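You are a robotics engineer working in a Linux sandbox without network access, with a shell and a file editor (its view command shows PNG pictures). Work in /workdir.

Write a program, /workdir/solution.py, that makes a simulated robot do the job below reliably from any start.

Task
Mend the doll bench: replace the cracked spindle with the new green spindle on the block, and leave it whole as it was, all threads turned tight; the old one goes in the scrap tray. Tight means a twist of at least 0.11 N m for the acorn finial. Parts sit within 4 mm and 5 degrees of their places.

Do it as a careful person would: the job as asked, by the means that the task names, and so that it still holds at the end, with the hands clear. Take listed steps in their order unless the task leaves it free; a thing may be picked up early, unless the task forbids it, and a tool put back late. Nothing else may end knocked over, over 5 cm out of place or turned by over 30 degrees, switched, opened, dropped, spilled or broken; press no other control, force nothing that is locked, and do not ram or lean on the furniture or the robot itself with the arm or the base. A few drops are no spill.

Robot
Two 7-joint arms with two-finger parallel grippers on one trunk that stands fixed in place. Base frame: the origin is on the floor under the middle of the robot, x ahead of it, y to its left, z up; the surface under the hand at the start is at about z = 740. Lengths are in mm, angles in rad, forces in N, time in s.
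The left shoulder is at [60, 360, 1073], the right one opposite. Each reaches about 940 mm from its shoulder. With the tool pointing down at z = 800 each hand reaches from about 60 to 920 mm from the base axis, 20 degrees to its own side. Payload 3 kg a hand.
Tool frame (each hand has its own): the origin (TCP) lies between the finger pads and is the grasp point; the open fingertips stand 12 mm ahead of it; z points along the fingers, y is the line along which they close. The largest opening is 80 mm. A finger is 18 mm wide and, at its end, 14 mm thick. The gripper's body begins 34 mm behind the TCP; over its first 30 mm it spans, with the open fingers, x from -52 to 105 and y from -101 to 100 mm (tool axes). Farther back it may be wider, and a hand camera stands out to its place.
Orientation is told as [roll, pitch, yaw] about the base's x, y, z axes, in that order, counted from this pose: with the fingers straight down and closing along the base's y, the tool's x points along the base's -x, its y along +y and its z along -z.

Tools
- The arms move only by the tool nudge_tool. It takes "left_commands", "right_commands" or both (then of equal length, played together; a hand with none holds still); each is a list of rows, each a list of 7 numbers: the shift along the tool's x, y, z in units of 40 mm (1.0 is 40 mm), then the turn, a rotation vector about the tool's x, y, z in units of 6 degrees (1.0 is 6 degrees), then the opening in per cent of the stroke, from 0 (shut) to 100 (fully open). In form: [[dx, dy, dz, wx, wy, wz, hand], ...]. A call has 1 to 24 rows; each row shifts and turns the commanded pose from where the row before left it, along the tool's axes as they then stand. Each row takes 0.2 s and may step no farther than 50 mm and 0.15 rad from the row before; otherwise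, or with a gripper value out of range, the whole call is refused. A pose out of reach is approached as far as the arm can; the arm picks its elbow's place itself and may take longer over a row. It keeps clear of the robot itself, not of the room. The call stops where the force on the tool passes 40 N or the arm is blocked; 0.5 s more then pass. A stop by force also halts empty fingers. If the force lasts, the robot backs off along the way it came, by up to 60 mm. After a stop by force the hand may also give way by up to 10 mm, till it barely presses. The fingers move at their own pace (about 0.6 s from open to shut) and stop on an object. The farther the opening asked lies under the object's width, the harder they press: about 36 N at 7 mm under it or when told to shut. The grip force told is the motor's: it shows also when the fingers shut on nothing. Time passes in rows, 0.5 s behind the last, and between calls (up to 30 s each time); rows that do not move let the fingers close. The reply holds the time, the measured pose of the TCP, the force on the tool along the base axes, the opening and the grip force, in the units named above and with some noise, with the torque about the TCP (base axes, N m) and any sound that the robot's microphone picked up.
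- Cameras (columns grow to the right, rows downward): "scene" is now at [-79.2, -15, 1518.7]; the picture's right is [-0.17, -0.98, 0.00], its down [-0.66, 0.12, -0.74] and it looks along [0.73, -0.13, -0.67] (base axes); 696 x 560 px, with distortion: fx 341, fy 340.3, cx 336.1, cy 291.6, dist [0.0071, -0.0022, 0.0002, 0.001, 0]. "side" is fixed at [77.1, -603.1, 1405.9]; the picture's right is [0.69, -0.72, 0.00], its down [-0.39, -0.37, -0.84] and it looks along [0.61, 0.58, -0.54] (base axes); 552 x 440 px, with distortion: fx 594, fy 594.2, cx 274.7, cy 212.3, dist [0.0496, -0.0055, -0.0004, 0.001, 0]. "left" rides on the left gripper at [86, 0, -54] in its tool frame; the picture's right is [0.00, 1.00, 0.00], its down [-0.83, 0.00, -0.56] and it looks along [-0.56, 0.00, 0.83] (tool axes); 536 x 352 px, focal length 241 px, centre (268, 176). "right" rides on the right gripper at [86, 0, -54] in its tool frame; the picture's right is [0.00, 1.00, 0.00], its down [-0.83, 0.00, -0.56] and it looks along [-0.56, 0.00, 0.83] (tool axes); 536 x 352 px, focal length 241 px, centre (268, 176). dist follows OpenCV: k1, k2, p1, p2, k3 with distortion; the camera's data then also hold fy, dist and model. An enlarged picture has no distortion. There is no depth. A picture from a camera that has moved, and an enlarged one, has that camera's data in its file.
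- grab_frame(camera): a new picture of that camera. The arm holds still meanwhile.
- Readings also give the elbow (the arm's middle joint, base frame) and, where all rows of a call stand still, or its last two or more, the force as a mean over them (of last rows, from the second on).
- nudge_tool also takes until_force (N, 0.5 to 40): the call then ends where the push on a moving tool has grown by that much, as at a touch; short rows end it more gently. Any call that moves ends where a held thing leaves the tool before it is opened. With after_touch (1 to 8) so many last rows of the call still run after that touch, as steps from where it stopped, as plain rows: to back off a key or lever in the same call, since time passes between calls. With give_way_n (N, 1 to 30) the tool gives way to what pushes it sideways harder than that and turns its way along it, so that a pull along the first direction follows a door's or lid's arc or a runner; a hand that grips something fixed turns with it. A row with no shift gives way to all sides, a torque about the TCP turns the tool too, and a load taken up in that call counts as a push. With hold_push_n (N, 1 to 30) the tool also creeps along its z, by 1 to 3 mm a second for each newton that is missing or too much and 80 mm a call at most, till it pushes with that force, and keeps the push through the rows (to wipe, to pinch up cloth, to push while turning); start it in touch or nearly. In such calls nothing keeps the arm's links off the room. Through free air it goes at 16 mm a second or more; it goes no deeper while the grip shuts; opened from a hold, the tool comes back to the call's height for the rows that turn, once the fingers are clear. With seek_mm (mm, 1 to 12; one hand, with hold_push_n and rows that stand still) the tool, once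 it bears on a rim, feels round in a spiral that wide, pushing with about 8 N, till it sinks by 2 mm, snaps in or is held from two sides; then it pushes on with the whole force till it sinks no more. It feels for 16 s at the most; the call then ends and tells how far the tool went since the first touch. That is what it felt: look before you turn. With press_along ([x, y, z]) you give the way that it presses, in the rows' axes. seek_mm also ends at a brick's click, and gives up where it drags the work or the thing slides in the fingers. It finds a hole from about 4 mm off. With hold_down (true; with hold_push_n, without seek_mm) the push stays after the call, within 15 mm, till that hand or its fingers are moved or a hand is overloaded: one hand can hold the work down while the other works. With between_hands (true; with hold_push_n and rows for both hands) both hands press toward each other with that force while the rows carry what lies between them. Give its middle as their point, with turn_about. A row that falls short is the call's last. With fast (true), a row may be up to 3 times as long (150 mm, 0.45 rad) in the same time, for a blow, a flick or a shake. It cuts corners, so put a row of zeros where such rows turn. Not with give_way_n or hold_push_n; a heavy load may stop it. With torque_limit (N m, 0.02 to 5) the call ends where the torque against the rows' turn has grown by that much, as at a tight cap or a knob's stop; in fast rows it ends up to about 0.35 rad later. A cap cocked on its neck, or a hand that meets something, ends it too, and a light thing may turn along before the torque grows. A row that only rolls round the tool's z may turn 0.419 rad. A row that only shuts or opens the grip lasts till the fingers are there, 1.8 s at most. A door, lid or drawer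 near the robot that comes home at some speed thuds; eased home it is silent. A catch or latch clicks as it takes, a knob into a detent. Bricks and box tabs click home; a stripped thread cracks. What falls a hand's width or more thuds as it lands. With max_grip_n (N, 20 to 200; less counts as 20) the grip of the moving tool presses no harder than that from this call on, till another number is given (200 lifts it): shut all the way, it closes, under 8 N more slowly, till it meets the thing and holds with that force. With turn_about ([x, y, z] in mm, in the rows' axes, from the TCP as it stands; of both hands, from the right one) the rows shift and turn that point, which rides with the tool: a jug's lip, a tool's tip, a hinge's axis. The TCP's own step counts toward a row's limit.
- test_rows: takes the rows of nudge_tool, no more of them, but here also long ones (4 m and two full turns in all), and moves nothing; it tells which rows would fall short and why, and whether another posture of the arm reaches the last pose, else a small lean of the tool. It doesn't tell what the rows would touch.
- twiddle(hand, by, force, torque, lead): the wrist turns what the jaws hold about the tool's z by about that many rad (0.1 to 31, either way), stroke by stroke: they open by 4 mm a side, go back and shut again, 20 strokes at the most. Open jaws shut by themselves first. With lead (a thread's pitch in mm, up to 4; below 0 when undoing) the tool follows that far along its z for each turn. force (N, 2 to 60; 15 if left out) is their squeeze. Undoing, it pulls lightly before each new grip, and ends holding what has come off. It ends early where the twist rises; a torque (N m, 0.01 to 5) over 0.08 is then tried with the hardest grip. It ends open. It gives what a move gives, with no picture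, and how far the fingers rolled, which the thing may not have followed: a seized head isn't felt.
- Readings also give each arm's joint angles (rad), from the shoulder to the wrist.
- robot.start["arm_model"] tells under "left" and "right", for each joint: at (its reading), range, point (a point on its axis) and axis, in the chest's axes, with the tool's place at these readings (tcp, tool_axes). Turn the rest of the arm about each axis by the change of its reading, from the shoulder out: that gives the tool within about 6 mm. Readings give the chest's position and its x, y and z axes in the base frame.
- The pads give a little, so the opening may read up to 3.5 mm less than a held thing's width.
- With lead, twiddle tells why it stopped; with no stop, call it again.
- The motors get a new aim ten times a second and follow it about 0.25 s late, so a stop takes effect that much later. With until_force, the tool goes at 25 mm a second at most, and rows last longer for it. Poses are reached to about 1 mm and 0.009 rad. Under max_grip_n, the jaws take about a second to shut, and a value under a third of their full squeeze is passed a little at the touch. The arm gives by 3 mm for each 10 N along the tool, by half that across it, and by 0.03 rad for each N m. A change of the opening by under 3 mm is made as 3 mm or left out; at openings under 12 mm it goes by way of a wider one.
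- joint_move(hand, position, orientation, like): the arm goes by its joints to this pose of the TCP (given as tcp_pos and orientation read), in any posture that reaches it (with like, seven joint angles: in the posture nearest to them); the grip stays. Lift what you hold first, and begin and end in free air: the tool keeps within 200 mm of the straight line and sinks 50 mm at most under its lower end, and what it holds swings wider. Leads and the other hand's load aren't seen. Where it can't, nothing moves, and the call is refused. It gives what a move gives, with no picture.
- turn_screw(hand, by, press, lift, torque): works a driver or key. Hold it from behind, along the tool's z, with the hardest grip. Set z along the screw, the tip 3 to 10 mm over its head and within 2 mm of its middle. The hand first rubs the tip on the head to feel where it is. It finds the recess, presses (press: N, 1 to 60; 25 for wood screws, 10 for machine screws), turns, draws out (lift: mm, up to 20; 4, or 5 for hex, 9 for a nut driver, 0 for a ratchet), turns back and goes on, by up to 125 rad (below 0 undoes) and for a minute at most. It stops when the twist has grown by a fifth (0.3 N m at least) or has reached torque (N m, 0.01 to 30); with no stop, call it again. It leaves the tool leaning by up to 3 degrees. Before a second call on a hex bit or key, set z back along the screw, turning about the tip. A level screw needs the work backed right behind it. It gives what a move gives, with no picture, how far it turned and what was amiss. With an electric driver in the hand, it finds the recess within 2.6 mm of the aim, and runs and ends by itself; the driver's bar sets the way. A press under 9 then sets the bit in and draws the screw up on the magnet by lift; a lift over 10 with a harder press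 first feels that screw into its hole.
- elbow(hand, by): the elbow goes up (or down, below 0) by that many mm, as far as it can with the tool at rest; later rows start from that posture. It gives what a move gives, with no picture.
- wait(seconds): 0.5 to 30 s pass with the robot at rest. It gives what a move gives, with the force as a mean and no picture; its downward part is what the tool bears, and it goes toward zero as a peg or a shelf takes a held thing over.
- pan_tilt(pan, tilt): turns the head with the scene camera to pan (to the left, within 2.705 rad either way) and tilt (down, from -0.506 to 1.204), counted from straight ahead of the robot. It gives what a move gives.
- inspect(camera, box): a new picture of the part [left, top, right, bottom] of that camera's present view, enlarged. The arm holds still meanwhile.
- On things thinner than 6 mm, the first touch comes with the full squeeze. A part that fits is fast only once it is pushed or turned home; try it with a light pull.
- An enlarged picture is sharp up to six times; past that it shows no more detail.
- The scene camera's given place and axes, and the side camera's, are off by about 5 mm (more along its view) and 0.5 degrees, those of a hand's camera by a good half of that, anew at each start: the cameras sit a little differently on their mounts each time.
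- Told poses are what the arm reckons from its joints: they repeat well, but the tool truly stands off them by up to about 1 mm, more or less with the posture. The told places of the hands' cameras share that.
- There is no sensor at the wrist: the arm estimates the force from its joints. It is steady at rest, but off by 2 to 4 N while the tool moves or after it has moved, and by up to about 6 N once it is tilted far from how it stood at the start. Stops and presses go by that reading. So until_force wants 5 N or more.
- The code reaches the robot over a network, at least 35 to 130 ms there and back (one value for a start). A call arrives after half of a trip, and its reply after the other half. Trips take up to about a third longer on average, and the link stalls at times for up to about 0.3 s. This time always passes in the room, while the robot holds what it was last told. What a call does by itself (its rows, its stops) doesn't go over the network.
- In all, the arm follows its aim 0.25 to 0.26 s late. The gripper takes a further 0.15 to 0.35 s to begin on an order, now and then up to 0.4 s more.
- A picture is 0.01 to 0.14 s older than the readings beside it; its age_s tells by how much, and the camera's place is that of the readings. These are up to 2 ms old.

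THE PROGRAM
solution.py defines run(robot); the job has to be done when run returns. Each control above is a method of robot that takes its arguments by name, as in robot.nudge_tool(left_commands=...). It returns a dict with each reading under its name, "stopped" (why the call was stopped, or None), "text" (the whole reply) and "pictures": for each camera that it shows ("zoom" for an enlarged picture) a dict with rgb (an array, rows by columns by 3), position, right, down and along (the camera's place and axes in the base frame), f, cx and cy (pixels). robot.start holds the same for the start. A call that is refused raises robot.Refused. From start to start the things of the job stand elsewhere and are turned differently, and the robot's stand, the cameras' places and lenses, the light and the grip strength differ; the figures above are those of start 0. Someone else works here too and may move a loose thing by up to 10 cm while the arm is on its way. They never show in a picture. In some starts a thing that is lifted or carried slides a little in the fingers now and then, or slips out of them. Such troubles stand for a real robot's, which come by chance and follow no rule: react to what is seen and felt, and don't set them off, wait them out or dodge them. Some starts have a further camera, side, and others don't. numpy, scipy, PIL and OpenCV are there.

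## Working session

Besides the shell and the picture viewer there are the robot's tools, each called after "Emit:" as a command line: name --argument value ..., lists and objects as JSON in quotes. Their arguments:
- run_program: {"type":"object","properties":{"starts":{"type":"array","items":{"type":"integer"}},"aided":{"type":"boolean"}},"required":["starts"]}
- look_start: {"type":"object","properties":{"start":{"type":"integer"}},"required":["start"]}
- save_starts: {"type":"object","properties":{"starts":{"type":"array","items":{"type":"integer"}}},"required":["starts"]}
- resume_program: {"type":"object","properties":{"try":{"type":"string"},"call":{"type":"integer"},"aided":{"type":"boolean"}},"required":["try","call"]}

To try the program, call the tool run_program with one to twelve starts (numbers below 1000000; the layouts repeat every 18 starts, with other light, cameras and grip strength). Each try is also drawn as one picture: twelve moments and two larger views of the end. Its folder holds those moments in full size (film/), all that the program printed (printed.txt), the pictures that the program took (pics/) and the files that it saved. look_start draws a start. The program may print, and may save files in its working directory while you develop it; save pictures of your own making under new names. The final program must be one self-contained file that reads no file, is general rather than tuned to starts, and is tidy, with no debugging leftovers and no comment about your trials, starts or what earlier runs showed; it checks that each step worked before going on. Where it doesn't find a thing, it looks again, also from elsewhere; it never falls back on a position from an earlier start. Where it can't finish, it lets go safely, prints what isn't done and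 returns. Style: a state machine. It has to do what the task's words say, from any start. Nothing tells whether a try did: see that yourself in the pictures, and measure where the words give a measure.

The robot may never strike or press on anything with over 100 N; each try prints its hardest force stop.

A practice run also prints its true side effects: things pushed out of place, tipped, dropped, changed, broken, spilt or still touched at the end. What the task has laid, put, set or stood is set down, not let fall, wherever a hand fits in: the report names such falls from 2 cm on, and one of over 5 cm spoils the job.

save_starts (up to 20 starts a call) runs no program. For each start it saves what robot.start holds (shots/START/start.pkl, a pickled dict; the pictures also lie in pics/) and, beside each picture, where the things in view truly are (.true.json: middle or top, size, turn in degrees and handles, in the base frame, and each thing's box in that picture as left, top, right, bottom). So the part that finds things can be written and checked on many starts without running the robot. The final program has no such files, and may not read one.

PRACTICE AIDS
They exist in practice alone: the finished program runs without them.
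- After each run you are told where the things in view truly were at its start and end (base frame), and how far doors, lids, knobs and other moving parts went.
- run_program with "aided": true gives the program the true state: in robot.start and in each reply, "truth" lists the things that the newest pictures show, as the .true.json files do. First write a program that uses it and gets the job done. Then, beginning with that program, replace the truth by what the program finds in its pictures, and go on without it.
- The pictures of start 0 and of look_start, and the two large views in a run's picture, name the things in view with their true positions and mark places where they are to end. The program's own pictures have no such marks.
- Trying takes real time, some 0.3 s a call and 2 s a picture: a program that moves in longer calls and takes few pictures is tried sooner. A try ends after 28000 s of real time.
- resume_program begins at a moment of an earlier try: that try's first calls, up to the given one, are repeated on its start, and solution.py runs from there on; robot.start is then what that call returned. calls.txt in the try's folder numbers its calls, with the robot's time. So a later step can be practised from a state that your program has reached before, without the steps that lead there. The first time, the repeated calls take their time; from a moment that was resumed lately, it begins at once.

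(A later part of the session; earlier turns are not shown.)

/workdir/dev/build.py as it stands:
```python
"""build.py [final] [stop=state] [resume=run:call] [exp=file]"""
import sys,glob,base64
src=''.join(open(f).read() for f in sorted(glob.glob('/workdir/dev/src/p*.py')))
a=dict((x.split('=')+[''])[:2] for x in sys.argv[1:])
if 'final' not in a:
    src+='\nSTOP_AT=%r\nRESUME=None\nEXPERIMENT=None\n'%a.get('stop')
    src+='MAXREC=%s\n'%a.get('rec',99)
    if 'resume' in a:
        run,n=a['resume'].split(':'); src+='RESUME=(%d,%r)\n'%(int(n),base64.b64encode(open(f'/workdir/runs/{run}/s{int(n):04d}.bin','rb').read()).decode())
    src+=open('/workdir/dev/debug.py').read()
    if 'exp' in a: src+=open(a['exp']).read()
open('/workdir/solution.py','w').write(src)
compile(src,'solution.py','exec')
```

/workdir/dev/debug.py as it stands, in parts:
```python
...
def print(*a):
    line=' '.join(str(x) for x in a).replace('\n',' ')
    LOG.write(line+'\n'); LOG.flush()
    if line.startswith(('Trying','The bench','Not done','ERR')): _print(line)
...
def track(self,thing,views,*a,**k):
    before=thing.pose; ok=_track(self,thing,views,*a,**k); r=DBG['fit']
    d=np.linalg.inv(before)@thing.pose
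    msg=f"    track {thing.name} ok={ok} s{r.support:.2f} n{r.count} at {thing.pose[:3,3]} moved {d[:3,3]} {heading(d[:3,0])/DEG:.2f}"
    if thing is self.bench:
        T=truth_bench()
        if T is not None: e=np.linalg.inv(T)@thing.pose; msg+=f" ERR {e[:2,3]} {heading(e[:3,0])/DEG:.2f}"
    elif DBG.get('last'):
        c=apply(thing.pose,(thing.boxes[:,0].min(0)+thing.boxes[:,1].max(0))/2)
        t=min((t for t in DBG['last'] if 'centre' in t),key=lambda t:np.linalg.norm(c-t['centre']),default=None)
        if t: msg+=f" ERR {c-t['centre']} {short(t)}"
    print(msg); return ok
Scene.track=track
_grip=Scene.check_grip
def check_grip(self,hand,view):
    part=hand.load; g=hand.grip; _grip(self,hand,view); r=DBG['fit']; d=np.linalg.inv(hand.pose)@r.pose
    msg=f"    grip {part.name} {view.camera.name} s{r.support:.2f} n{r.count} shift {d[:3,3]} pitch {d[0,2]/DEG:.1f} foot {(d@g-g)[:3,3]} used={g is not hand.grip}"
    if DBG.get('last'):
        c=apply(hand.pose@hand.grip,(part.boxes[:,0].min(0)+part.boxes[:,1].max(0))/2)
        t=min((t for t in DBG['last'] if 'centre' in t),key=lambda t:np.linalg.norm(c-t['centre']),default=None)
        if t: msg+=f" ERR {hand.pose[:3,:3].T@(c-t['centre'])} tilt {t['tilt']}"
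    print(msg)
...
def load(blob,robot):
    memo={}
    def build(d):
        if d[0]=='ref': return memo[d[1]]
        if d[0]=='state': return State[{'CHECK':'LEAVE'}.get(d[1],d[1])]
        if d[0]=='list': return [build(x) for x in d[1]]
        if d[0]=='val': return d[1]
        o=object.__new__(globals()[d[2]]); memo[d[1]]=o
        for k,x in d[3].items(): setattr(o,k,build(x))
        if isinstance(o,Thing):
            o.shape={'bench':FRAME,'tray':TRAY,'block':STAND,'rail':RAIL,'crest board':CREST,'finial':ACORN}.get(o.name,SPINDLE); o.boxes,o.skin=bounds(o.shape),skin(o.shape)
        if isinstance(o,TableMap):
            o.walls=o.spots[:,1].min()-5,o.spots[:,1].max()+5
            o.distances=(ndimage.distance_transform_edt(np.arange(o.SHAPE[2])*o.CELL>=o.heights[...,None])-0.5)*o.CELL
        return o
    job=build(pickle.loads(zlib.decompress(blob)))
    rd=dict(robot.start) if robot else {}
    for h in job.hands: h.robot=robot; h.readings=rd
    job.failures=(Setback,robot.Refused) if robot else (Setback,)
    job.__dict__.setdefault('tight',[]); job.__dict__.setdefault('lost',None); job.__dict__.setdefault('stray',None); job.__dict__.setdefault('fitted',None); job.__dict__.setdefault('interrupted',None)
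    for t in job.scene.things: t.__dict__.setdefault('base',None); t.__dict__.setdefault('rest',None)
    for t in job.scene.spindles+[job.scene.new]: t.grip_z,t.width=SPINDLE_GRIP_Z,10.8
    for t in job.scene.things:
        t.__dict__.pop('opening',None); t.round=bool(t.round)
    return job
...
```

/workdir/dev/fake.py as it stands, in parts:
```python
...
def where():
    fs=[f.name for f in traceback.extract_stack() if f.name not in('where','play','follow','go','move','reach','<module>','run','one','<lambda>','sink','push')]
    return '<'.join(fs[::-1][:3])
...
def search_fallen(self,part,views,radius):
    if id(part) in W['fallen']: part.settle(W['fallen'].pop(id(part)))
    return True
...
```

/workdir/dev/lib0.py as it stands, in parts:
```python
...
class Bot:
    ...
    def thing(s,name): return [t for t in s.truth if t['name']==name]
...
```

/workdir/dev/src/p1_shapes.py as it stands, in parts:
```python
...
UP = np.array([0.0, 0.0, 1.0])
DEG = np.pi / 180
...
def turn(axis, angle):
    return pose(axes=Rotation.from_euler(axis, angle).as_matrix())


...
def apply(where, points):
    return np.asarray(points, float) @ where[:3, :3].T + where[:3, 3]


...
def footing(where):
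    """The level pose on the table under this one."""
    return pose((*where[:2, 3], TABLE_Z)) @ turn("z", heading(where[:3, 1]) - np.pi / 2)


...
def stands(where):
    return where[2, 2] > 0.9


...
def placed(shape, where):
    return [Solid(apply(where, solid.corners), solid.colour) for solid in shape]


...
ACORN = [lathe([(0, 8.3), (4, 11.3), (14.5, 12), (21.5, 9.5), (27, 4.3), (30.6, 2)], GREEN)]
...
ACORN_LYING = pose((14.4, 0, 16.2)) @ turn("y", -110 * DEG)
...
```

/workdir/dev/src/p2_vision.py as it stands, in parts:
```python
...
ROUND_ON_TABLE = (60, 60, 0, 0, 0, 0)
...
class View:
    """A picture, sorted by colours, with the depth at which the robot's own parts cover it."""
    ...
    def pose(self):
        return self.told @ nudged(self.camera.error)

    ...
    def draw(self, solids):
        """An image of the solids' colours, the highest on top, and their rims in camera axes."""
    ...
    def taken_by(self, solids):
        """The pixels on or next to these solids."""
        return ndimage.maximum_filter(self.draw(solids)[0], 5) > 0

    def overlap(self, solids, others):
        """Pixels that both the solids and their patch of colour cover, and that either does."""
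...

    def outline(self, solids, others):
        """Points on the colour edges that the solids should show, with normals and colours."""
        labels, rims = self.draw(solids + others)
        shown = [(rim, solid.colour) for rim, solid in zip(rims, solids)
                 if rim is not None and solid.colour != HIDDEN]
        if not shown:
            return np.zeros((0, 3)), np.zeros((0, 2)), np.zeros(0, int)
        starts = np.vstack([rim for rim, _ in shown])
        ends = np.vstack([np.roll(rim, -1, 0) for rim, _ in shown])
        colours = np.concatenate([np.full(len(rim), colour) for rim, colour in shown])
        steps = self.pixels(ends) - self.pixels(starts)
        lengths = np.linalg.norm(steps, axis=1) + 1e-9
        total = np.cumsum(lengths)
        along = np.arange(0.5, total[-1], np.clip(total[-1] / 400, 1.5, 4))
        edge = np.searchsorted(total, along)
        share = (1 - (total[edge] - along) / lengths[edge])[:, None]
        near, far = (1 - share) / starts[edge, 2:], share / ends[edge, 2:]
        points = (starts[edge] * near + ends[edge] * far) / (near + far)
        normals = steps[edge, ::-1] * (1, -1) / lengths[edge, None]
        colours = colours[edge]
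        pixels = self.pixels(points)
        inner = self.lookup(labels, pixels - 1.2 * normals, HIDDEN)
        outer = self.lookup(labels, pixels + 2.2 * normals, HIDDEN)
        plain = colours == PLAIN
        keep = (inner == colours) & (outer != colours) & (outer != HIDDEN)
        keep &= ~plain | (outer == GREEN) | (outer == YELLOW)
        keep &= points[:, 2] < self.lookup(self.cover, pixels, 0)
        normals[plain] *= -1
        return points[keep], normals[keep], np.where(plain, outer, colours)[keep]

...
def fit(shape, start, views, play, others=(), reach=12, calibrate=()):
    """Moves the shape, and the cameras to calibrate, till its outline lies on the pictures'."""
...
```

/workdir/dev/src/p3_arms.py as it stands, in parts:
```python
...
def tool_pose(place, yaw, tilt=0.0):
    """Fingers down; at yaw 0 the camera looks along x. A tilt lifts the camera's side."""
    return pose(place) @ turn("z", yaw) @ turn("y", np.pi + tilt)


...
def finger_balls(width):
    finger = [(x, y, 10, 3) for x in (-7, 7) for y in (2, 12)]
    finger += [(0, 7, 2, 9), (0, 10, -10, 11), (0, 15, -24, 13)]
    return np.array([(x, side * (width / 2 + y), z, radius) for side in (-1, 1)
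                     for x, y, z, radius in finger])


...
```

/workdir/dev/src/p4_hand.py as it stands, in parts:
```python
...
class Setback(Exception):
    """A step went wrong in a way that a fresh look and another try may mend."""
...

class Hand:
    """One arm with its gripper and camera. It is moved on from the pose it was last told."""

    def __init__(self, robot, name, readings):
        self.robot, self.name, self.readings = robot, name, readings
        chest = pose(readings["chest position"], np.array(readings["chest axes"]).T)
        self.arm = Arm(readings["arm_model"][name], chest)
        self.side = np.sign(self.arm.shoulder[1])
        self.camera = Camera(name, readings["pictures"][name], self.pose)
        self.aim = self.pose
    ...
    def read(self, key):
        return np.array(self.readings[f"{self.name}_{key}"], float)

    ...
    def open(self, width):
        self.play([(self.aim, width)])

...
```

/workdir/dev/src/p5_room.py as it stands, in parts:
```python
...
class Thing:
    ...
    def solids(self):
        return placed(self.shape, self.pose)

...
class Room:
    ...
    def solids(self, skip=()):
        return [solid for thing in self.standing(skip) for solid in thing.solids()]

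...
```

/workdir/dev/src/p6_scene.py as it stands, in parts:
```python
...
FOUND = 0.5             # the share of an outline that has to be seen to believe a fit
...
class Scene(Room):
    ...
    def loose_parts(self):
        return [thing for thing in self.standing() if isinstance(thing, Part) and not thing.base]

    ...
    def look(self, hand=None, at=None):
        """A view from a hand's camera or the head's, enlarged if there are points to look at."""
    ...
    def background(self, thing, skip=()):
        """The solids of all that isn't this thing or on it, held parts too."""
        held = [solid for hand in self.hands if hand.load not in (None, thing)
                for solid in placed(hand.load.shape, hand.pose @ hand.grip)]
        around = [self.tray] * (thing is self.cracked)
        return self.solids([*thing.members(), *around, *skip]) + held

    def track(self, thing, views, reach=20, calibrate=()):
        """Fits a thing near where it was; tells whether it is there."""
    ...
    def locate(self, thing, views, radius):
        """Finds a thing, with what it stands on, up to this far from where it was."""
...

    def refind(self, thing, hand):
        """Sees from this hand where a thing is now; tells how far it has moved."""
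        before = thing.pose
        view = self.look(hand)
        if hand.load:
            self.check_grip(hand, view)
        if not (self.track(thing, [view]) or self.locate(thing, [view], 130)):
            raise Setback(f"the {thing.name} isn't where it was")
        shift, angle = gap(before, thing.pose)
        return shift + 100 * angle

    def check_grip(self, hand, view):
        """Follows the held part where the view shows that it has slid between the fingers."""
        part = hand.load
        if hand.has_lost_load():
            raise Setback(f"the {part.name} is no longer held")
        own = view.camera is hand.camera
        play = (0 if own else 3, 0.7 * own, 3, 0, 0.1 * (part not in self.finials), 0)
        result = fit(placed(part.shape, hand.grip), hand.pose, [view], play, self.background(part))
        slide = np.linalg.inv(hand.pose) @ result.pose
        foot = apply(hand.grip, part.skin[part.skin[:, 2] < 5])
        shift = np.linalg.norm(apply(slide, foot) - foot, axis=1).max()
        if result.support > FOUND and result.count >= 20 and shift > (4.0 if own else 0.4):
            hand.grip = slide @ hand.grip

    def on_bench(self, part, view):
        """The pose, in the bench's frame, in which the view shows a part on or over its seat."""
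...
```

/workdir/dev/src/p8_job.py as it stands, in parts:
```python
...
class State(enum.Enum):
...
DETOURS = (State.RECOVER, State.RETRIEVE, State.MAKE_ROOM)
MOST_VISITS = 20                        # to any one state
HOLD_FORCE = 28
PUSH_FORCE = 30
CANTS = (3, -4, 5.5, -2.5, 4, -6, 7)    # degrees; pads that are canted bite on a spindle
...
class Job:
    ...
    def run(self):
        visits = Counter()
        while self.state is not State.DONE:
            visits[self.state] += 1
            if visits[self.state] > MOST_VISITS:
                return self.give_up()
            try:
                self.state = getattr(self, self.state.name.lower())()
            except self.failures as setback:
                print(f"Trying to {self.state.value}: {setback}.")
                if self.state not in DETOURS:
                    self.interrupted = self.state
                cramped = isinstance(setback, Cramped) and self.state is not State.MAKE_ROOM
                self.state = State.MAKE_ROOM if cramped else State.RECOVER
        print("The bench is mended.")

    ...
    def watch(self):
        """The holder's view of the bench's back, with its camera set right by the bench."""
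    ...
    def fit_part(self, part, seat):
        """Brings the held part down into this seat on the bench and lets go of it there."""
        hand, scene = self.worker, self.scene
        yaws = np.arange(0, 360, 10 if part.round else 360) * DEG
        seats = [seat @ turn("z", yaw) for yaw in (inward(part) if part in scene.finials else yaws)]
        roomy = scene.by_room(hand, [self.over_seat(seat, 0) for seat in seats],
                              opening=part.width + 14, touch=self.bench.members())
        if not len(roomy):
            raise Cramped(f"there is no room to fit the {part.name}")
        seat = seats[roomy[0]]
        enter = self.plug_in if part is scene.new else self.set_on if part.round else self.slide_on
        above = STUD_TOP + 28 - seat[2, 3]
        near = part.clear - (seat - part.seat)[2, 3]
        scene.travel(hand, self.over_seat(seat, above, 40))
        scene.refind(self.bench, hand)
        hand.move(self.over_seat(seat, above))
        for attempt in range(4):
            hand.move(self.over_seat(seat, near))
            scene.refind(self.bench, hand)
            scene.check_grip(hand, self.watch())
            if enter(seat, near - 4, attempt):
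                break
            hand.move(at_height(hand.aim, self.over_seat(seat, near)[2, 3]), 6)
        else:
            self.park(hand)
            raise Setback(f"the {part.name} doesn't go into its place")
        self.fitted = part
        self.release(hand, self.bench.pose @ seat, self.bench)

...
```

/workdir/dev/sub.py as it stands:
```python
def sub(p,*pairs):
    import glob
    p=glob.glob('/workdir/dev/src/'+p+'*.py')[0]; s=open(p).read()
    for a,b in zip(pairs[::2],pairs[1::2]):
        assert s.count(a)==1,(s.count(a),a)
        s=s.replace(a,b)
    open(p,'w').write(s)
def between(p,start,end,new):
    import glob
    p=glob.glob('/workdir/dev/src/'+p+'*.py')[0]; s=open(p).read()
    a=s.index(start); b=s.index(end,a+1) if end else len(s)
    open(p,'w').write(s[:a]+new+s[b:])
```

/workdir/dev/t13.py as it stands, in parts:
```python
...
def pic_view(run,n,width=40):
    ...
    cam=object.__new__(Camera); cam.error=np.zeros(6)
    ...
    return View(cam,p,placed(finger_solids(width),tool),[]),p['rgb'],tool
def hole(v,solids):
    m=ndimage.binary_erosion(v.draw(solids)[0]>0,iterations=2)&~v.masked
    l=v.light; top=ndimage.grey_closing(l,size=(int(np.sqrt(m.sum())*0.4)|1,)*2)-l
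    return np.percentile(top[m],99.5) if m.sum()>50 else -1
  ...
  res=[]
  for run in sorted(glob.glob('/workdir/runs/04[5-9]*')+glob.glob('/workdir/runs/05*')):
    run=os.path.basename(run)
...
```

```bash
cd /workdir && python3 - <<'EOF'
import glob,re,collections
d=collections.defaultdict(list)
for f in sorted(glob.glob('runs/04[1-9]*/log.txt')+glob.glob('runs/05*/log.txt')+glob.glob('runs/039*/log.txt')):
    st=None; last=None
    for l in open(f):
        if l.startswith('=='): st=l.split()[1]
        m=re.match(r'    grip (.*) (left|right) s([\d.]+) n(\d+)',l)
        if m and st=='build': d[m[1],m[2]].append((float(m[3]),int(m[4]),f[5:8]+'_'+f[-12:-8]))
for k,v in sorted(d.items()): print(k,len(v),sorted(v)[:5],'minN',min(x[1] for x in v))
EOF
cat > /tmp/t.py <<'EOF'
__name__='x'
exec(open('/workdir/dev/t13.py').read())
for a,b in ((320,321),(329,330)):
    _,_,tool=pic_view('063_start1029',a,23)
    f=glob.glob(f'/workdir/runs/063_start1029/pics/{b}_*.png')[0]
    p=json.load(open(f[:-4]+'.json')); p['rgb']=cv2.imread(f)[...,::-1].copy()
    cam=object.__new__(Camera); cam.error=np.zeros(6)
    fb=finger_balls(23); v=View(cam,p,[],list(zip(apply(tool,fb[:,:3]),fb[:,3])))
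    g=np.linalg.inv(tool_pose(UP*16,0)); r=fit(placed(ACORN,g),tool,[v],(3,3,3,0,0,0)); print(b,r.support,r.count)
EOF
python3 /tmp/t.py
```

```text
('crest board', 'left') 64 [(0.54, 239, '054_1026'), (0.54, 239, '054_1026'), (0.54, 239, '054_1026'), (0.54, 239, '054_1026'), (0.54, 239, '054_1026')] minN 228
('crest board', 'right') 56 [(0.56, 172, '054_1026'), (0.57, 169, '054_1026'), (0.57, 171, '054_1026'), (0.57, 172, '054_1026'), (0.58, 170, '054_1026')] minN 143
('finial', 'left') 29 [(0.74, 50, '045_1024'), (0.76, 56, '045_1023'), (0.8, 65, '041_1020'), (0.82, 61, '051_1025'), (0.82, 62, '051_1025')] minN 39
('finial', 'right') 59 [(0.51, 73, '039_1014'), (0.63, 76, '045_1024'), (0.65, 77, '041_1019'), (0.68, 88, '045_1023'), (0.69, 75, '041_1020')] minN 51
('new spindle', 'left') 20 [(0.75, 129, '045_1024'), (0.85, 156, '045_1021'), (0.87, 165, '041_1020'), (0.87, 173, '039_1013'), (0.89, 154, '051_1027')] minN 107
('new spindle', 'right') 39 [(0.4, 107, '041_1016'), (0.69, 55, '050_1016'), (0.7, 52, '051_1025'), (0.74, 119, '051_1028'), (0.75, 36, '039_1015')] minN 36
('rail', 'left') 34 [(0.88, 359, '051_1025'), (0.92, 374, '045_1024'), (0.93, 355, '045_1024'), (0.94, 346, '051_1025'), (0.95, 354, '041_1020')] minN 344
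('rail', 'right') 32 [(0.92, 104, '041_1017'), (0.94, 124, '041_1020'), (0.95, 104, '051_1025'), (0.95, 107, '041_1017'), (0.95, 108, '045_1021')] minN 95
321 0.4727272727186777 55
330 0.34615384614718936 52
```

```bash
cd /workdir && cat > /tmp/t.py <<'EOF'
__name__='x'
exec(open('/workdir/dev/t13.py').read())
f='/workdir/runs/063_start1029/pics/311_right'
p=json.load(open(f+'.json')); cam=object.__new__(Camera); cam.error=np.zeros(6)
v0,_,tool=pic_view('063_start1029',311)
out=[]
for a in range(0,181,12):
    P=footing(tool)@turn('z',a*DEG)@ACORN_LYING
    m=v0.draw(placed(ACORN,P))[0]>0
    rgb=np.where(m[...,None],(50,95,48),(130,120,105)).astype(np.uint8); p['rgb']=cv2.GaussianBlur(rgb,(0,0),0.7)
    v=View(cam,p,[],[]); r=fit(ACORN,footing(tool),[v],ROUND_ON_TABLE,[],20); b,e=v.overlap(placed(ACORN,r.pose),[])
    los=v.pose[:3,3]-P[:3,3]; los/=np.linalg.norm(los)
    out.append(f"{a}: s{r.support:.2f} iou{b/e:.2f} foot{-P[:3,2]@los:.2f}")
print(*out,sep='\n')
EOF
python3 /tmp/t.py
```

```text
0: s0.40 iou0.80 foot-0.37
12: s0.54 iou0.79 foot-0.36
24: s0.58 iou0.80 foot-0.32
36: s0.54 iou0.78 foot-0.27
48: s0.41 iou0.77 foot-0.20
60: s0.40 iou0.77 foot-0.11
72: s0.44 iou0.78 foot-0.00
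84: s0.44 iou0.77 foot0.11
96: s0.48 iou0.77 foot0.24
108: s0.49 iou0.78 foot0.36
120: s0.54 iou0.78 foot0.47
132: s0.51 iou0.81 foot0.58
144: s0.39 iou0.85 foot0.67
156: s0.54 iou0.88 foot0.74
168: s0.87 iou0.91 foot0.78
180: s0.91 iou0.92 foot0.79
```

```bash
cd /workdir && python3 - <<'EOF'
exec(open('dev/sub.py').read())
sub('p2',
'''    def outline(self, solids, others):
''',
'''    def darkest(self, solids):
        """How much darker the darkest spot on the solids is than what lies round it."""
        inside = ndimage.binary_erosion(self.draw(solids)[0] > 0, iterations=3) & ~self.masked
        size = int(0.4 * np.sqrt(inside.sum())) | 1
        dips = ndimage.grey_closing(self.light, size) - self.light
        return ndimage.uniform_filter(dips, 3)[inside].max(initial=0)

    def outline(self, solids, others):
''')
sub('p4',
'''class Hand:
''',
'''class Astray(Setback):
    """A loose part doesn't stand as it was left."""

    def __init__(self, part):
        super().__init__(f"the {part.name} doesn't stand as it was left")
        self.part = part


class Hand:
''')
sub('p6',
'''        if not (self.track(thing, [view]) or self.locate(thing, [view], 130)):
            raise Setback(f"the {thing.name} isn't where it was")
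''',
'''        found = self.track(thing, [view])
        if thing in self.loose_parts() and stands(thing.pose):
            if not found or thing in self.finials and self.has_tipped(thing, view):
                raise Astray(thing)
        elif not (found or self.locate(thing, [view], 130)):
            raise Setback(f"the {thing.name} isn't where it was")
''',
'''    def refind(self, thing, hand):
''',
'''    def has_tipped(self, finial, view):
        """A finial on its side has another outline, or else shows the hole in its foot."""
        both, either = view.overlap(finial.solids(), self.background(finial))
        return both < 0.85 * either or view.darkest(finial.solids()) > 0.9

    def refind(self, thing, hand):
''',
'''        """Follows the held part where the view shows that it has slid between the fingers."""''',
'''        """Tells whether the view shows the held part; follows it if it has slid in the fingers."""''',
'''            hand.grip = slide @ hand.grip
''',
'''            hand.grip = slide @ hand.grip
        return result.support > FOUND
''')
sub('p8',
'''            scene.check_grip(hand, self.watch())
            if enter(seat, near - 4, attempt):
''',
'''            seen = scene.check_grip(hand, self.watch()) or scene.check_grip(hand, scene.look(hand))
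            if seen and enter(seat, near - 4, attempt):
''',
'''                cramped = isinstance''',
'''                if isinstance(setback, Astray):
                    self.lost = setback.part
                cramped = isinstance''',
'''            if visits[self.state] > MOST_VISITS:
''',
'''            if visits[self.state] > MOST_VISITS or visits[State.MAKE_ROOM] > MOST_SHIFTS:
''',
'''MOST_VISITS = 20                        # to any one state
''',
'''MOST_VISITS = 20                        # to any one state
MOST_SHIFTS = 4                         # of the bench, to make room
''')
EOF
sed -i 's/^def hole(v,solids):/def hole(v,solids):\n    return v.darkest(solids)/; s#runs/04\[5-9\]\*#runs/04[1-9]*#' dev/t13.py; python3 dev/t13.py 2>&1 | sed 's/np.float[0-9]*//g'
```

```text
307 0.44/0.80 hole 1.76 [ 514.47 -425.85] | 0.75/0.89 1.00/0.88 1.00/0.94 1.00/0.93 0.33/0.75 0.60/0.81 0.57/0.86 0.56/0.87
309 0.43/0.81 hole 1.78 [ 536.62 -431.93] | 0.95/0.91 1.00/0.92 1.00/0.92 0.26/0.75 0.32/0.75 0.56/0.86 0.31/0.72 0.21/0.70
311 0.43/0.81 hole 1.69 [ 536.32 -431.85] | 1.00/0.91 1.00/0.93 1.00/0.93 0.29/0.75 0.19/0.68 0.63/0.87 0.51/0.74 0.53/0.83
317 0.1511627906959167 86 1.5470107
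320 0.3231590467915446 92 1.5153084
329 0.3236043453180992 91 1.6128192
65 [((0.53), (0.98), 1.0, '051_start1028', 291), ((0.55), (0.98), 1.0, '041_start1017', 116), ((0.56), (0.98), 1.0, '041_start1018', 267), ((0.7), (0.98), 1.0, '056_start1026', 580)] [((0.04), (0.0), 0.73, '042_start1017', 323), ((0.15), (0.34), 0.95, '042_start1017', 294), ((0.14), (0.35), 0.82, '041_start1017', 294), ((0.31), (0.94), 1.0, '051_start1027', 84)] [((0.04), (0.0), 0.73, '042_start1017', 323), ((0.14), (0.35), 0.82, '041_start1017', 294), ((0.15), (0.34), 0.95, '042_start1017', 294), ((0.42), (0.97), 1.0, '041_start1016', 72)]
```

```bash
cd /workdir && cat dev/show.py | cut -c1-200; python3 dev/show.py 042_start1017 294 323; grep -A3 -E "^  (294|323) view" runs/042_start1017/log.txt | cut -c1-190
```

```text
"""show.py run n n n : overlays of the things as believed"""
exec(open('/workdir/dev/off.py').read())
run=sys.argv[1]; job=state(run); ims=[]
for n in sys.argv[2:]:
    v,rgb,r=rec_view(run,int(n),job); sol=job.scene.solids()
    for h in job.hands:
        if h.load: sol+=placed(h.load.shape,h.pose@h.grip)
    im=overlay(v,rgb,sol,s=min(700/rgb.shape[1],460/rgb.shape[0])); cv2.putText(im,n,(5,20),0,0.7,(255,255,255),2); ims.append(im)
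cv2.imwrite('/workdir/pics/show.png',grid(ims,2))
  294 view left
    search finial ok=True s0.92 [ 572.04 -271.26  740.  ]
    track finial ok=True s0.95 n62 at [ 572.01 -271.15  740.  ] moved [-0.01  0.11  0.  ] -0.00 ERR [-1.99 -1.15 -0.7 ] acorn finial [574,-270,756] 97/0
== build after call 294 t=525.7 cpu=2
--
  323 view left
    search finial ok=True s0.73 [ 609.49 -205.26  740.  ]
    track finial ok=True s0.73 n32 at [ 609.51 -205.25  740.  ] moved [0.02 0.02 0.  ] 0.00 ERR [-1.49 -1.25 -0.7 ] acorn finial [611,-204,756] -113/0
== build after call 323 t=574.7 cpu=3
```

View /workdir/pics/show.png

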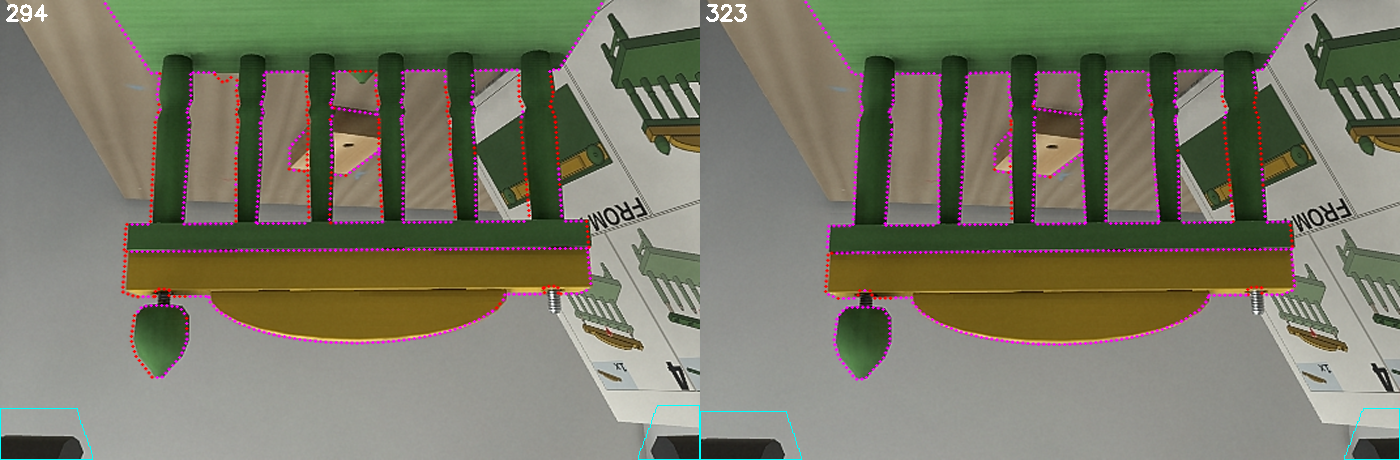

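```bash
cd /workdir && python3 - <<'EOF'
exec(open('dev/sub.py').read())
sub('p2',
'''    def darkest(self, solids):
        """How much darker the darkest spot on the solids is than what lies round it."""
        inside = ndimage.binary_erosion(self.draw(solids)[0] > 0, iterations=3) & ~self.masked
''',
'''    def darkest(self, solids, others):
        """How much darker the darkest spot on the solids is than what lies round it."""
        inside = (self.draw(solids)[0] > 0) & ~self.taken_by(others) & ~self.masked
        inside = ndimage.binary_erosion(inside, iterations=3)
''')
sub('p6',
'''        both, either = view.overlap(finial.solids(), self.background(finial))
        return both < 0.85 * either or view.darkest(finial.solids()) > 0.9
''',
'''        solids, others = finial.solids(), self.background(finial)
        both, either = view.overlap(solids, others)
        if both < 0.88 * either:
            self.search_fallen(finial, [view], 40)
        return not stands(finial.pose) or view.darkest(solids, others) > 1.1
''')
EOF
cat dev/fake.py | cut -c1-210 | head -90
```

```text
"""fake.py seed0 count mode[none|move|slip] [layout] [v]: planner-only runs"""
exec(open('/workdir/dev/off.py').read())
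import time,copy,traceback,collections
def layout_blob(k):
    f=f'/tmp/layout{k}.pkl'
    run=[os.path.basename(r) for r in sorted(glob.glob('/workdir/runs/0[2345][1579]_start10*')) if r[-13:-10] in('027','039','041','045','051') and int(r[-4:])%18==k][-1]; n=int([l.split()[4] for l in open(f'/w
    job=state(run,n); sc=job.scene
    if os.path.exists(f): sc.map=pickle.load(open(f,'rb'))
    else:
        j2=state(run,n); vs=[rec_view(run,int(v[-8:-4]),j2)[0] for v in sorted(glob.glob(f'/workdir/runs/{run}/v*.pkl')) if int(v[-8:-4])<=n]
        sc.map=TableMap(vs[:-1],sc.solids()); pickle.dump(sc.map,open(f,'wb'))
    ref=Scene(job.hands,None)
    for t,r in zip(sc.things,ref.things):
        for a in ('grip_z','width','clear','round'):
            if hasattr(r,a): setattr(t,a,getattr(r,a))
    job.plan=Planner(sc,job.worker,job.holder); job.state=State.TURN_BENCH
    for h in job.hands: h.hardest=36.
    return job
W={}
def say(*a):
    line=' '.join(map(str,a)); W['log'].append(line)
    if W['v']: builtins.print(line)
print=say
def setpose(h,P,w,f=0):
    rd=h.readings; rd[h.name+'_tcp_pos']=P[:3,3].copy(); rd[h.name+'_orientation']=Rotation.from_matrix(P[:3,:3]*(-1,1,-1)).as_euler('xyz')
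    rd[h.name+'_joint angles']=h.arm.solve(P[None])[0][0]; rd[h.name+'_gripper_width']=w; rd[h.name+'_wrist_force']=[0,0,f]; rd[h.name+'_finger_force']=36
def free(c,margin=4):
    sc=W['job'].scene; pts=apply(c.pose,skin(c.whole()))
    return sc.distance(pts,c.members()).min()>margin and sc.map.inland(pts).min()>10 and (c is sc.bench or sc.distance(pts+45*UP,c.members()).min()>margin)
def play(self,steps,**o):
    job=W['job']; sc=job.scene; rng=W['rng']; W['rows']+=len(steps); W['calls']+=1
    P=np.array([s[0] for s in steps]); sl=self.arm.solve(P)[1]
    for a,b in zip([self.aim]+list(P),P):
        g=gap(a,b); rv=Rotation.from_matrix((np.linalg.inv(a)@b)[:3,:3]).as_rotvec()
        if g[0]>50 or g[1]>(0.419 if np.hypot(*rv[:2])<1e-4 and g[0]<1e-3 else 0.15): say('BAD step',g,where())
    if sl.min()<-0.0: say('BAD reach',self.name,round(sl.min(),2),P[sl.argmin()][:3,3].round(),where())
    if where().split('<')[0] not in ('travel',):
        near=[t for t in sc.standing() if t.distance(P[:,:3,3]).min()<22]
        near+=[m for t in near for m in (t.base or t).members()]
        c=sc.clearance(self,P,min(steps[-1][1] or self.width,80),touch=near,slack=-2,laden=False,skip=[t for t in near if t.shape is SPINDLE and t.distance(P[:,:3,3]).min()<5])
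        if c.min()<-5: say('BAD room',self.name,round(c.min()),P[c.argmin()][:3,3].round(),where())
    if self.load and W['mode']=='slip' and W['left'] and steps[-1][1]==0 and where().split('<')[0] in('travel','take_off','pick_up','build') and (len(steps)>4 or 'take_off' not in where()) and rng.random()<0.05
        k=rng.integers(len(P)); part=self.load; keep=part.pose
        for _ in range(200):
            rests=part.fallen_rests(); rest=rests[-1] if part.shape is SPINDLE else rests[rng.integers(len(rests))]
            yaw=rng.uniform(0,6.3) if part.round else heading((P[k]@self.grip)[:3,0])+rng.normal()*.2
            part.pose=pose((*(P[k][:2,3]+rng.normal(size=2)*(25+_/2)),TABLE_Z))@turn('z',yaw)@rest
            if free(part,2): break
        W['fallen'][id(part)]=part.pose; say('SLIP',part.name,job.state.name,part.pose[:3,3].round(),'stands' if stands(part.pose) else 'lies'); part.pose=keep
        W['left']-=1; self.aim=P[k]; setpose(self,P[k],0); return 'slipped'
    self.aim,self.opening=steps[-1]; w=self.opening
    if 'hold_push_n' in o and self.load is sc.new: self.aim=at_height(self.aim,TABLE_Z+SPINDLE_Z+75)
    if w<1:
        ps=[t for t in sc.things if isinstance(t,Part) and id(t) not in W['fallen']]
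        t=self.load if self.load in ps else min(ps,key=lambda t:t.distance(self.aim[:3,3]))
        w=t.width if t is self.load or t.distance(self.aim[:3,3])<15 else 0
    setpose(self,self.aim,w,o.get('hold_push_n',0))
    return 'torque' if 'torque_limit' in o else None
def where():
    fs=[f.name for f in traceback.extract_stack() if f.name not in('where','play','follow','go','move','reach','<module>','run','one','<lambda>','sink','push')]
    return '<'.join(fs[::-1][:3])
Hand.play=play
Hand.call=lambda self,c,**k:None
Hand.lift_elbow=lambda self:None
class V:
    def __init__(s,h): s.camera=h and h.camera
Scene.look=lambda self,hand=None,at=None:V(hand)
def track(self,thing,views,*a,**k):
    rng=W['rng']; s=2 if thing is self.tray else .5
    c=thing.base if thing.base is self.stand else thing
    job=W['job']
    if W['mode']=='move' and W['left'] and c.base is None and not(c is self.bench and job.held_at) and where().split('<')[2] in('approach','scrap','hold','fit_part') and rng.random()<(.04 if c is self.bench els
        P=c.pose
        for _ in range(50):
            c.settle(pose(level(rng.uniform(0,6.3))*rng.uniform(30,100))@P)
            if free(c) and all((c.distance(h.balls_now()[0])-h.balls_now()[1]).min()>0 for h in self.hands): W['left']-=1; say('MOVE',c.name,job.state.name,where(),P[:2,3].round(),c.pose[:2,3].round()); break
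        else: c.settle(P)
    if thing.base is None and not(thing is self.bench and job.held_at):
        foot,rest=footing(thing.pose),rest_of(thing.pose)
        thing.settle(foot@pose((*rng.normal(size=2)*s,0))@turn('z',rng.normal()*s*.3*DEG)@rest)
    return True
Scene.track=track
def check_grip(self,hand,view):
    if abs(hand.width-hand.load.width)>4: raise Setback('no longer held')
Scene.check_grip=check_grip
def on_bench(self,part,view): return part.rest if part.base is self.bench else None
Scene.on_bench=on_bench
def misfit(part,seen,wanted): return 0 if seen is not None else np.inf
def watch(self): self.stand_by(); return V(self.holder)
Job.watch=watch
```

```bash
cd /workdir && python3 - <<'EOF'
s=open('dev/fake.py').read()
s=s.replace("raise Setback('no longer held')\n","raise Setback('no longer held')\n    return True\nScene.has_tipped=lambda *a:False\n")
open('dev/fake.py','w').write(s)
s=open('dev/debug.py').read()
s=s.replace("g=hand.grip; _grip(self,hand,view);","g=hand.grip; ok=_grip(self,hand,view);").replace("    print(msg)\nScene.check_grip","    print(msg); return ok\nScene.check_grip")
s=s.replace("(Setback,robot.Refused) if robot","(Setback,robot.Refused,ValueError) if robot")
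open('dev/debug.py','w').write(s)
EOF
awk 'length>100' dev/src/*.py; python3 dev/build.py rec=8
```

```text
(no output)
```

Emit:
run_program --starts '[1029,1039,2000,2068]' --aided true

```text
start 1029: the program ran to its end; ended at 908 s after 483 calls; force stops 0; side effects: none; picture: runs/064_start1029/film.png
truly, at the start (base frame, mm): doll bench seat middle [677.0, -32.0, 841.0], turned -133.0 degrees; green spindle middle [736.0, -17.0, 857.0], turned -133.0 degrees; green spindle middle [712.0, -42.0, 857.0], turned -133.0 degrees; green spindle middle [682.0, -189.0, 806.0], turned -95.0 degrees; green spindle middle [665.0, -91.0, 857.0], turned -133.0 degrees; spindle rail middle [700.0, -54.0, 907.0], turned -133.0 degrees; yellow crest board middle [700.0, -54.0, 933.0], turned -133.0 degrees; acorn finial middle [761.0, 10.0, 946.0], turned -133.0 degrees; acorn finial middle [640.0, -118.0, 946.0], turned -133.0 degrees; cracked spindle middle [689.0, -67.0, 857.0], turned -133.0 degrees; doll scrap top [691.0, 202.0, 744.0], turned -129.0 degrees
truly, at the end (base frame, mm): doll bench seat middle [676.0, -32.0, 841.0], turned -134.0 degrees; green spindle middle [735.0, -17.0, 857.0], turned -134.0 degrees; green spindle middle [712.0, -42.0, 857.0], turned -134.0 degrees; green spindle middle [688.0, -66.0, 857.0], turned -33.0 degrees; green spindle middle [665.0, -91.0, 857.0], turned -134.0 degrees; spindle rail middle [700.0, -54.0, 907.0], turned -134.0 degrees; yellow crest board middle [700.0, -54.0, 933.0], turned -134.0 degrees; acorn finial middle [761.0, 10.0, 946.0], turned -85.0 degrees; acorn finial middle [639.0, -118.0, 946.0], turned -91.0 degrees; cracked spindle middle [693.0, 205.0, 750.0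], turned 139.0 degrees; doll scrap top [691.0, 202.0, 744.0], turned -129.0 degrees
Trying to take off the finials, the crest board and the rail: the bench isn't where it was.
Trying to lay the cracked spindle in the tray: the right hand was stopped: stopped in row 6 (right hand): the held thing left the tool; the commanded pose is now the measured one.
The bench is mended.

start 1039: the program ran to its end; ended at 826 s after 420 calls; force stops 1, the hardest at 40 N; side effects: none; picture: runs/064_start1039/film.png
truly, at the start (base frame, mm): doll bench seat middle [687.0, 73.0, 841.0], turned -82.0 degrees; green spindle middle [712.0, 128.0, 857.0], turned -82.0 degrees; green spindle middle [716.0, 94.0, 857.0], turned -82.0 degrees; green spindle middle [600.0, -206.0, 806.0], turned -80.0 degrees; green spindle middle [726.0, 27.0, 857.0], turned -82.0 degrees; spindle rail middle [719.0, 77.0, 907.0], turned -82.0 degrees; yellow crest board middle [719.0, 77.0, 933.0], turned -82.0 degrees; acorn finial middle [707.0, 164.0, 946.0], turned -82.0 degrees; acorn finial middle [731.0, -10.0, 946.0], turned -82.0 degrees; cracked spindle middle [721.0, 60.0, 857.0], turned -82.0 degrees; doll scrap top [854.0, 132.0, 744.0], turned -176.0 degrees; block middle [605.0, -233.0, 752.0], turned -80.0 degrees
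truly, at the end (base frame, mm): doll bench seat middle [686.0, 73.0, 841.0], turned -82.0 degrees; green spindle middle [712.0, 128.0, 857.0], turned -82.0 degrees; green spindle middle [716.0, 94.0, 857.0], turned -82.0 degrees; green spindle middle [721.0, 61.0, 857.0], turned 47.0 degrees; green spindle middle [725.0, 27.0, 857.0], turned -82.0 degrees; spindle rail middle [719.0, 77.0, 907.0], turned -82.0 degrees; yellow crest board middle [719.0, 77.0, 933.0], turned -82.0 degrees; acorn finial middle [707.0, 165.0, 946.0], turned -22.0 degrees; acorn finial middle [730.0, -10.0, 946.0], turned 165.0 degrees; cracked spindle middle [840.0, 143.0, 750.0], turned -69.0 degrees; doll scrap top [854.0, 132.0, 744.0], turned -176.0 degrees
The bench is mended.

start 2000: the program ran to its end; ended at 816 s after 419 calls; force stops 0; side effects: none; picture: runs/064_start2000/film.png
truly, at the start (base frame, mm): doll bench seat middle [665.0, -176.0, 841.0], turned -53.0 degrees; green spindle middle [660.0, -116.0, 857.0], turned -53.0 degrees; green spindle middle [681.0, -143.0, 857.0], turned -53.0 degrees; green spindle middle [609.0, -466.0, 806.0], turned -54.0 degrees; green spindle middle [722.0, -197.0, 857.0], turned -53.0 degrees; spindle rail middle [691.0, -156.0, 907.0], turned -53.0 degrees; yellow crest board middle [691.0, -156.0, 933.0], turned -53.0 degrees; acorn finial middle [638.0, -86.0, 946.0], turned -53.0 degrees; acorn finial middle [744.0, -226.0, 946.0], turned -53.0 degrees; cracked spindle middle [701.0, -170.0, 857.0], turned -53.0 degrees; doll scrap top [657.0, 92.0, 744.0], turned -79.0 degrees; scrap tray middle [657.0, 92.0, 756.0], turned -79.0 degrees; block middle [625.0, -489.0, 752.0], turned -54.0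 degrees; blue jar middle [575.0, 360.0, 755.0], turned -90.0 degrees
truly, at the end (base frame, mm): doll bench seat middle [667.0, -175.0, 841.0], turned -53.0 degrees; green spindle middle [663.0, -115.0, 857.0], turned -53.0 degrees; green spindle middle [683.0, -142.0, 857.0], turned -53.0 degrees; green spindle middle [704.0, -170.0, 857.0], turned 127.0 degrees; green spindle middle [724.0, -196.0, 857.0], turned -53.0 degrees; spindle rail middle [693.0, -156.0, 907.0], turned -53.0 degrees; yellow crest board middle [693.0, -156.0, 933.0], turned -53.0 degrees; acorn finial middle [640.0, -85.0, 946.0], turned -16.0 degrees; acorn finial middle [746.0, -226.0, 946.0], turned -111.0 degrees; cracked spindle middle [658.0, 91.0, 750.0], turned -172.0 degrees; doll scrap top [658.0, 87.0, 744.0], turned -79.0 degrees; red jar middle [475.0, 370.0, 755.0], turned -90.0 degrees; kit box left front ear middle [426.0, 524.0, 741.0], turned to -0.0 degrees (shut 90.0, open 0.0)
truly, parts that move: kit box left front ear turns from 90 (shut) to 0 (open) degrees: -0 at the start, -0 to -0 on the way, -0 at the end; kit box inner wall turns from 90 (shut) to 0 (open) degrees: -0 at the start, -0 to -0 on the way, -0 at the end
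The bench is mended.

start 2068: the program ran to its end; ended at 984 s after 563 calls; force stops 0; side effects: none; picture: runs/064_start2068/film.png
truly, at the start (base frame, mm): doll bench seat middle [799.0, -245.0, 841.0], turned -106.0 degrees; green spindle middle [845.0, -205.0, 857.0], turned -106.0 degrees; green spindle middle [835.0, -237.0, 857.0], turned -106.0 degrees; green spindle middle [524.0, -326.0, 806.0], turned -94.0 degrees; green spindle middle [817.0, -303.0, 857.0], turned -106.0 degrees; spindle rail middle [831.0, -254.0, 907.0], turned -106.0 degrees; yellow crest board middle [831.0, -254.0, 933.0], turned -106.0 degrees; acorn finial middle [854.0, -169.0, 946.0], turned -106.0 degrees; acorn finial middle [807.0, -338.0, 946.0], turned -106.0 degrees; cracked spindle middle [826.0, -270.0, 857.0], turned -106.0 degrees; doll scrap top [591.0, 26.0, 744.0], turned 151.0 degrees; block middle [522.0, -354.0, 752.0], turned -94.0 degrees; scrap tray middle [591.0, 26.0, 756.0], turned 151.0 degrees
truly, at the end (base frame, mm): doll bench seat middle [800.0, -244.0, 841.0], turned -106.0 degrees; green spindle middle [845.0, -204.0, 857.0], turned -106.0 degrees; green spindle middle [836.0, -237.0, 857.0], turned -106.0 degrees; green spindle middle [827.0, -270.0, 857.0], turned -26.0 degrees; green spindle middle [818.0, -302.0, 857.0], turned -106.0 degrees; spindle rail middle [831.0, -253.0, 907.0], turned -106.0 degrees; yellow crest board middle [831.0, -253.0, 933.0], turned -106.0 degrees; acorn finial middle [855.0, -168.0, 946.0], turned -79.0 degrees; acorn finial middle [808.0, -338.0, 946.0], turned -26.0 degrees; cracked spindle middle [591.0, 25.0, 750.0], turned -122.0 degrees; doll scrap top [595.0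, 24.0, 744.0], turned 151.0 degrees
Trying to fetch a part that has gone astray: the finial doesn't stand as it was left.
The bench is mended.
```

```bash
cd /workdir; cat dev/ev.sh dev/lg.sh; N=16 dev/ev.sh 064_start1029; echo; N=30 dev/ev.sh 064_start2068; echo; grep -B3 -A2 "force on the tool" runs/064_start1039/log.txt | cut -c1-260 | head -12
```

```text
#!/bin/bash
grep -E '^==|ODD|fallen|Trying|leant|blocked' /workdir/runs/$1/log.txt | sed -E 's/ +/ /g; s/([0-9]\.[0-9])[0-9]+/\1/g; s/ after call//; s/ cpu.*//; s/ t=.*//; s/Trying to [^:]*:/!!/; s/(ok=[A-Za-z]*) \[[^].]*\]/\1/; s/\. / /g; s/held=//; s/believed //' | cut -c1-110 | awk '/^==/{printf "\n%s",$0; k=0; next} k++<4{printf " |%s",$0}' | head -${N:-50}; echo
#!/bin/bash
# lg.sh run from to : compact log between call numbers
awk -v a=$2 -v b=$3 '/^  [0-9]+ /{n=$1} n>=a&&n<=b' /workdir/runs/$1/log.txt | sed -E 's/ q\[[^]]*\]//; s/ +/ /g; s/\[ /[/g; s/ nudge//; s/ view (left|right|None)$/ V/; s/ ok=True//; s/ at \[[^]]*\]//' | cut -c1-${W:-170}

== survey 0
== study 5
== turn_bench 14
== take_apart 24
== take_apart 79 | ODD bench False [618 -32 841.] truth doll bench s [625,-54,844] -167/5 | ODD cracked spindle False [613 -69 857.] truth cracked spin [615,-88,863] -167/5 | ODD rail False [629 -63 907.] truth spindle rail [631,-80,912] -167/5 | ODD crest board False [629 -63 933.] truth yellow crest [630,-78,938] -167/5
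== recover 109 | ODD bench False [618 -32 841.] truth doll bench s [627,-62,841] -167/0 | ODD cracked spindle False [613 -69 857.] truth cracked spin [617,-98,857] -167/0 | ODD rail False [629 -63 907.] truth spindle rail [634,-93,907] -167/0 | ODD crest board False [629 -63 933.] truth yellow crest [634,-93,933] -167/0
== take_apart 127
== take_apart 165
== take_apart 178
== take_apart 191
== pull 191
== scrap 208 |!! the right hand was stopped: stopped in row 6 (right hand): the held thing left the tool; the commanded pose
== recover 220 | ODD cracked spindle False [641 -27 794.] truth cracked spin [610,55,746] -81/92 | fallen cracked spindle ok=True [557.0 48.8 747.6 ] up [ 0.9 0.1 -0.0]
== retrieve 235
== scrap 235



== survey 0
== study 5
== turn_bench 16
== take_apart 27
== take_apart 80
== take_apart 121
== take_apart 136
== take_apart 151
== pull 151
== scrap 170
== scrap 191
== build 191
== check_fit 218
== build 220
== check_fit 244
== build 246
== check_fit 268
== build 270
== check_fit 289
== build 291
== retrieve 291
== recover 309 | fallen finial ok=True [ 748.7 -395.0 756.2 ] up [ 0.8 -0.4 -0.3]
== retrieve 327 | ODD finial False [ 660 -400 755.] truth acorn finial [667,-395,752] -87/82 |!! the finial doesn't stand as it was left.
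== recover 348 | fallen finial ok=True [ 653.6 -396.6 756.2 ] up [ 0.9 0.0 -0.3]
== retrieve 368
== recover 399 | fallen finial ok=True [ 657.8 -401.3 740 ] up [-0 0 1.]
== retrieve 419
== build 419
== check_fit 438


  216 nudge r t446 n2 [626.3,-39.0,889.1] e[0.1,0.3,2.3] y21.6 t0.1 F[0.3,-1.3,4.3] Tz0.16 w10.5 g33.6 q[0.33,0.54,0.2,1.81,-0.14,0.81,0.23]  
  217 nudge r t447 n3 [626.7,-38.8,885.2] e[0.5,0.5,-1.6] y21.6 t-0.1 F[1.0,-1.3,9.0] Tz0.13 w10.5 g33.9 q[0.33,0.55,0.2,1.81,-0.15,0.8,0.23]  
  218 nudge r t449 n3 [627.3,-38.8,879.3] e[1.1,0.5,-5.9] y21.6 t-0.3 F[-2.3,-2.8,17.3] Tz0.06 w10.5 g34.4 q[0.33,0.56,0.2,1.81,-0.15,0.78,0.23]  
  219 nudge r t450 n3 [627.3,-38.7,877.8] e[1.1,0.6,-1.5] y21.2 t-0.6 F[1.0,-0.3,-0.6] Tz0.1 w10.9 g33.9 q[0.34,0.56,0.2,1.82,-0.15,0.77,0.24] stopped in row 3 (right hand): the force on the tool passed its limit at 40 N (the readings are from after the stop);
  220 nudge r t451 n3 [627.8,-38.5,877.8] e[1.6,0.8,0.0] y21.2 t-0.1 F[-6.0,-4.5,29.1] Tz0.12 w10.9 g34.7 q[0.34,0.56,0.2,1.81,-0.15,0.78,0.24]  
  221 nudge r t453 n1 [628.8,-38.5,877.6] e[1.0,0.0,-0.2] y21.2 t-0.1 F[0.7,-0.2,-0.8] Tz0.07 w24.8 g0.1 q[0.33,0.56,0.2,1.81,-0.14,0.79,0.24]  
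```

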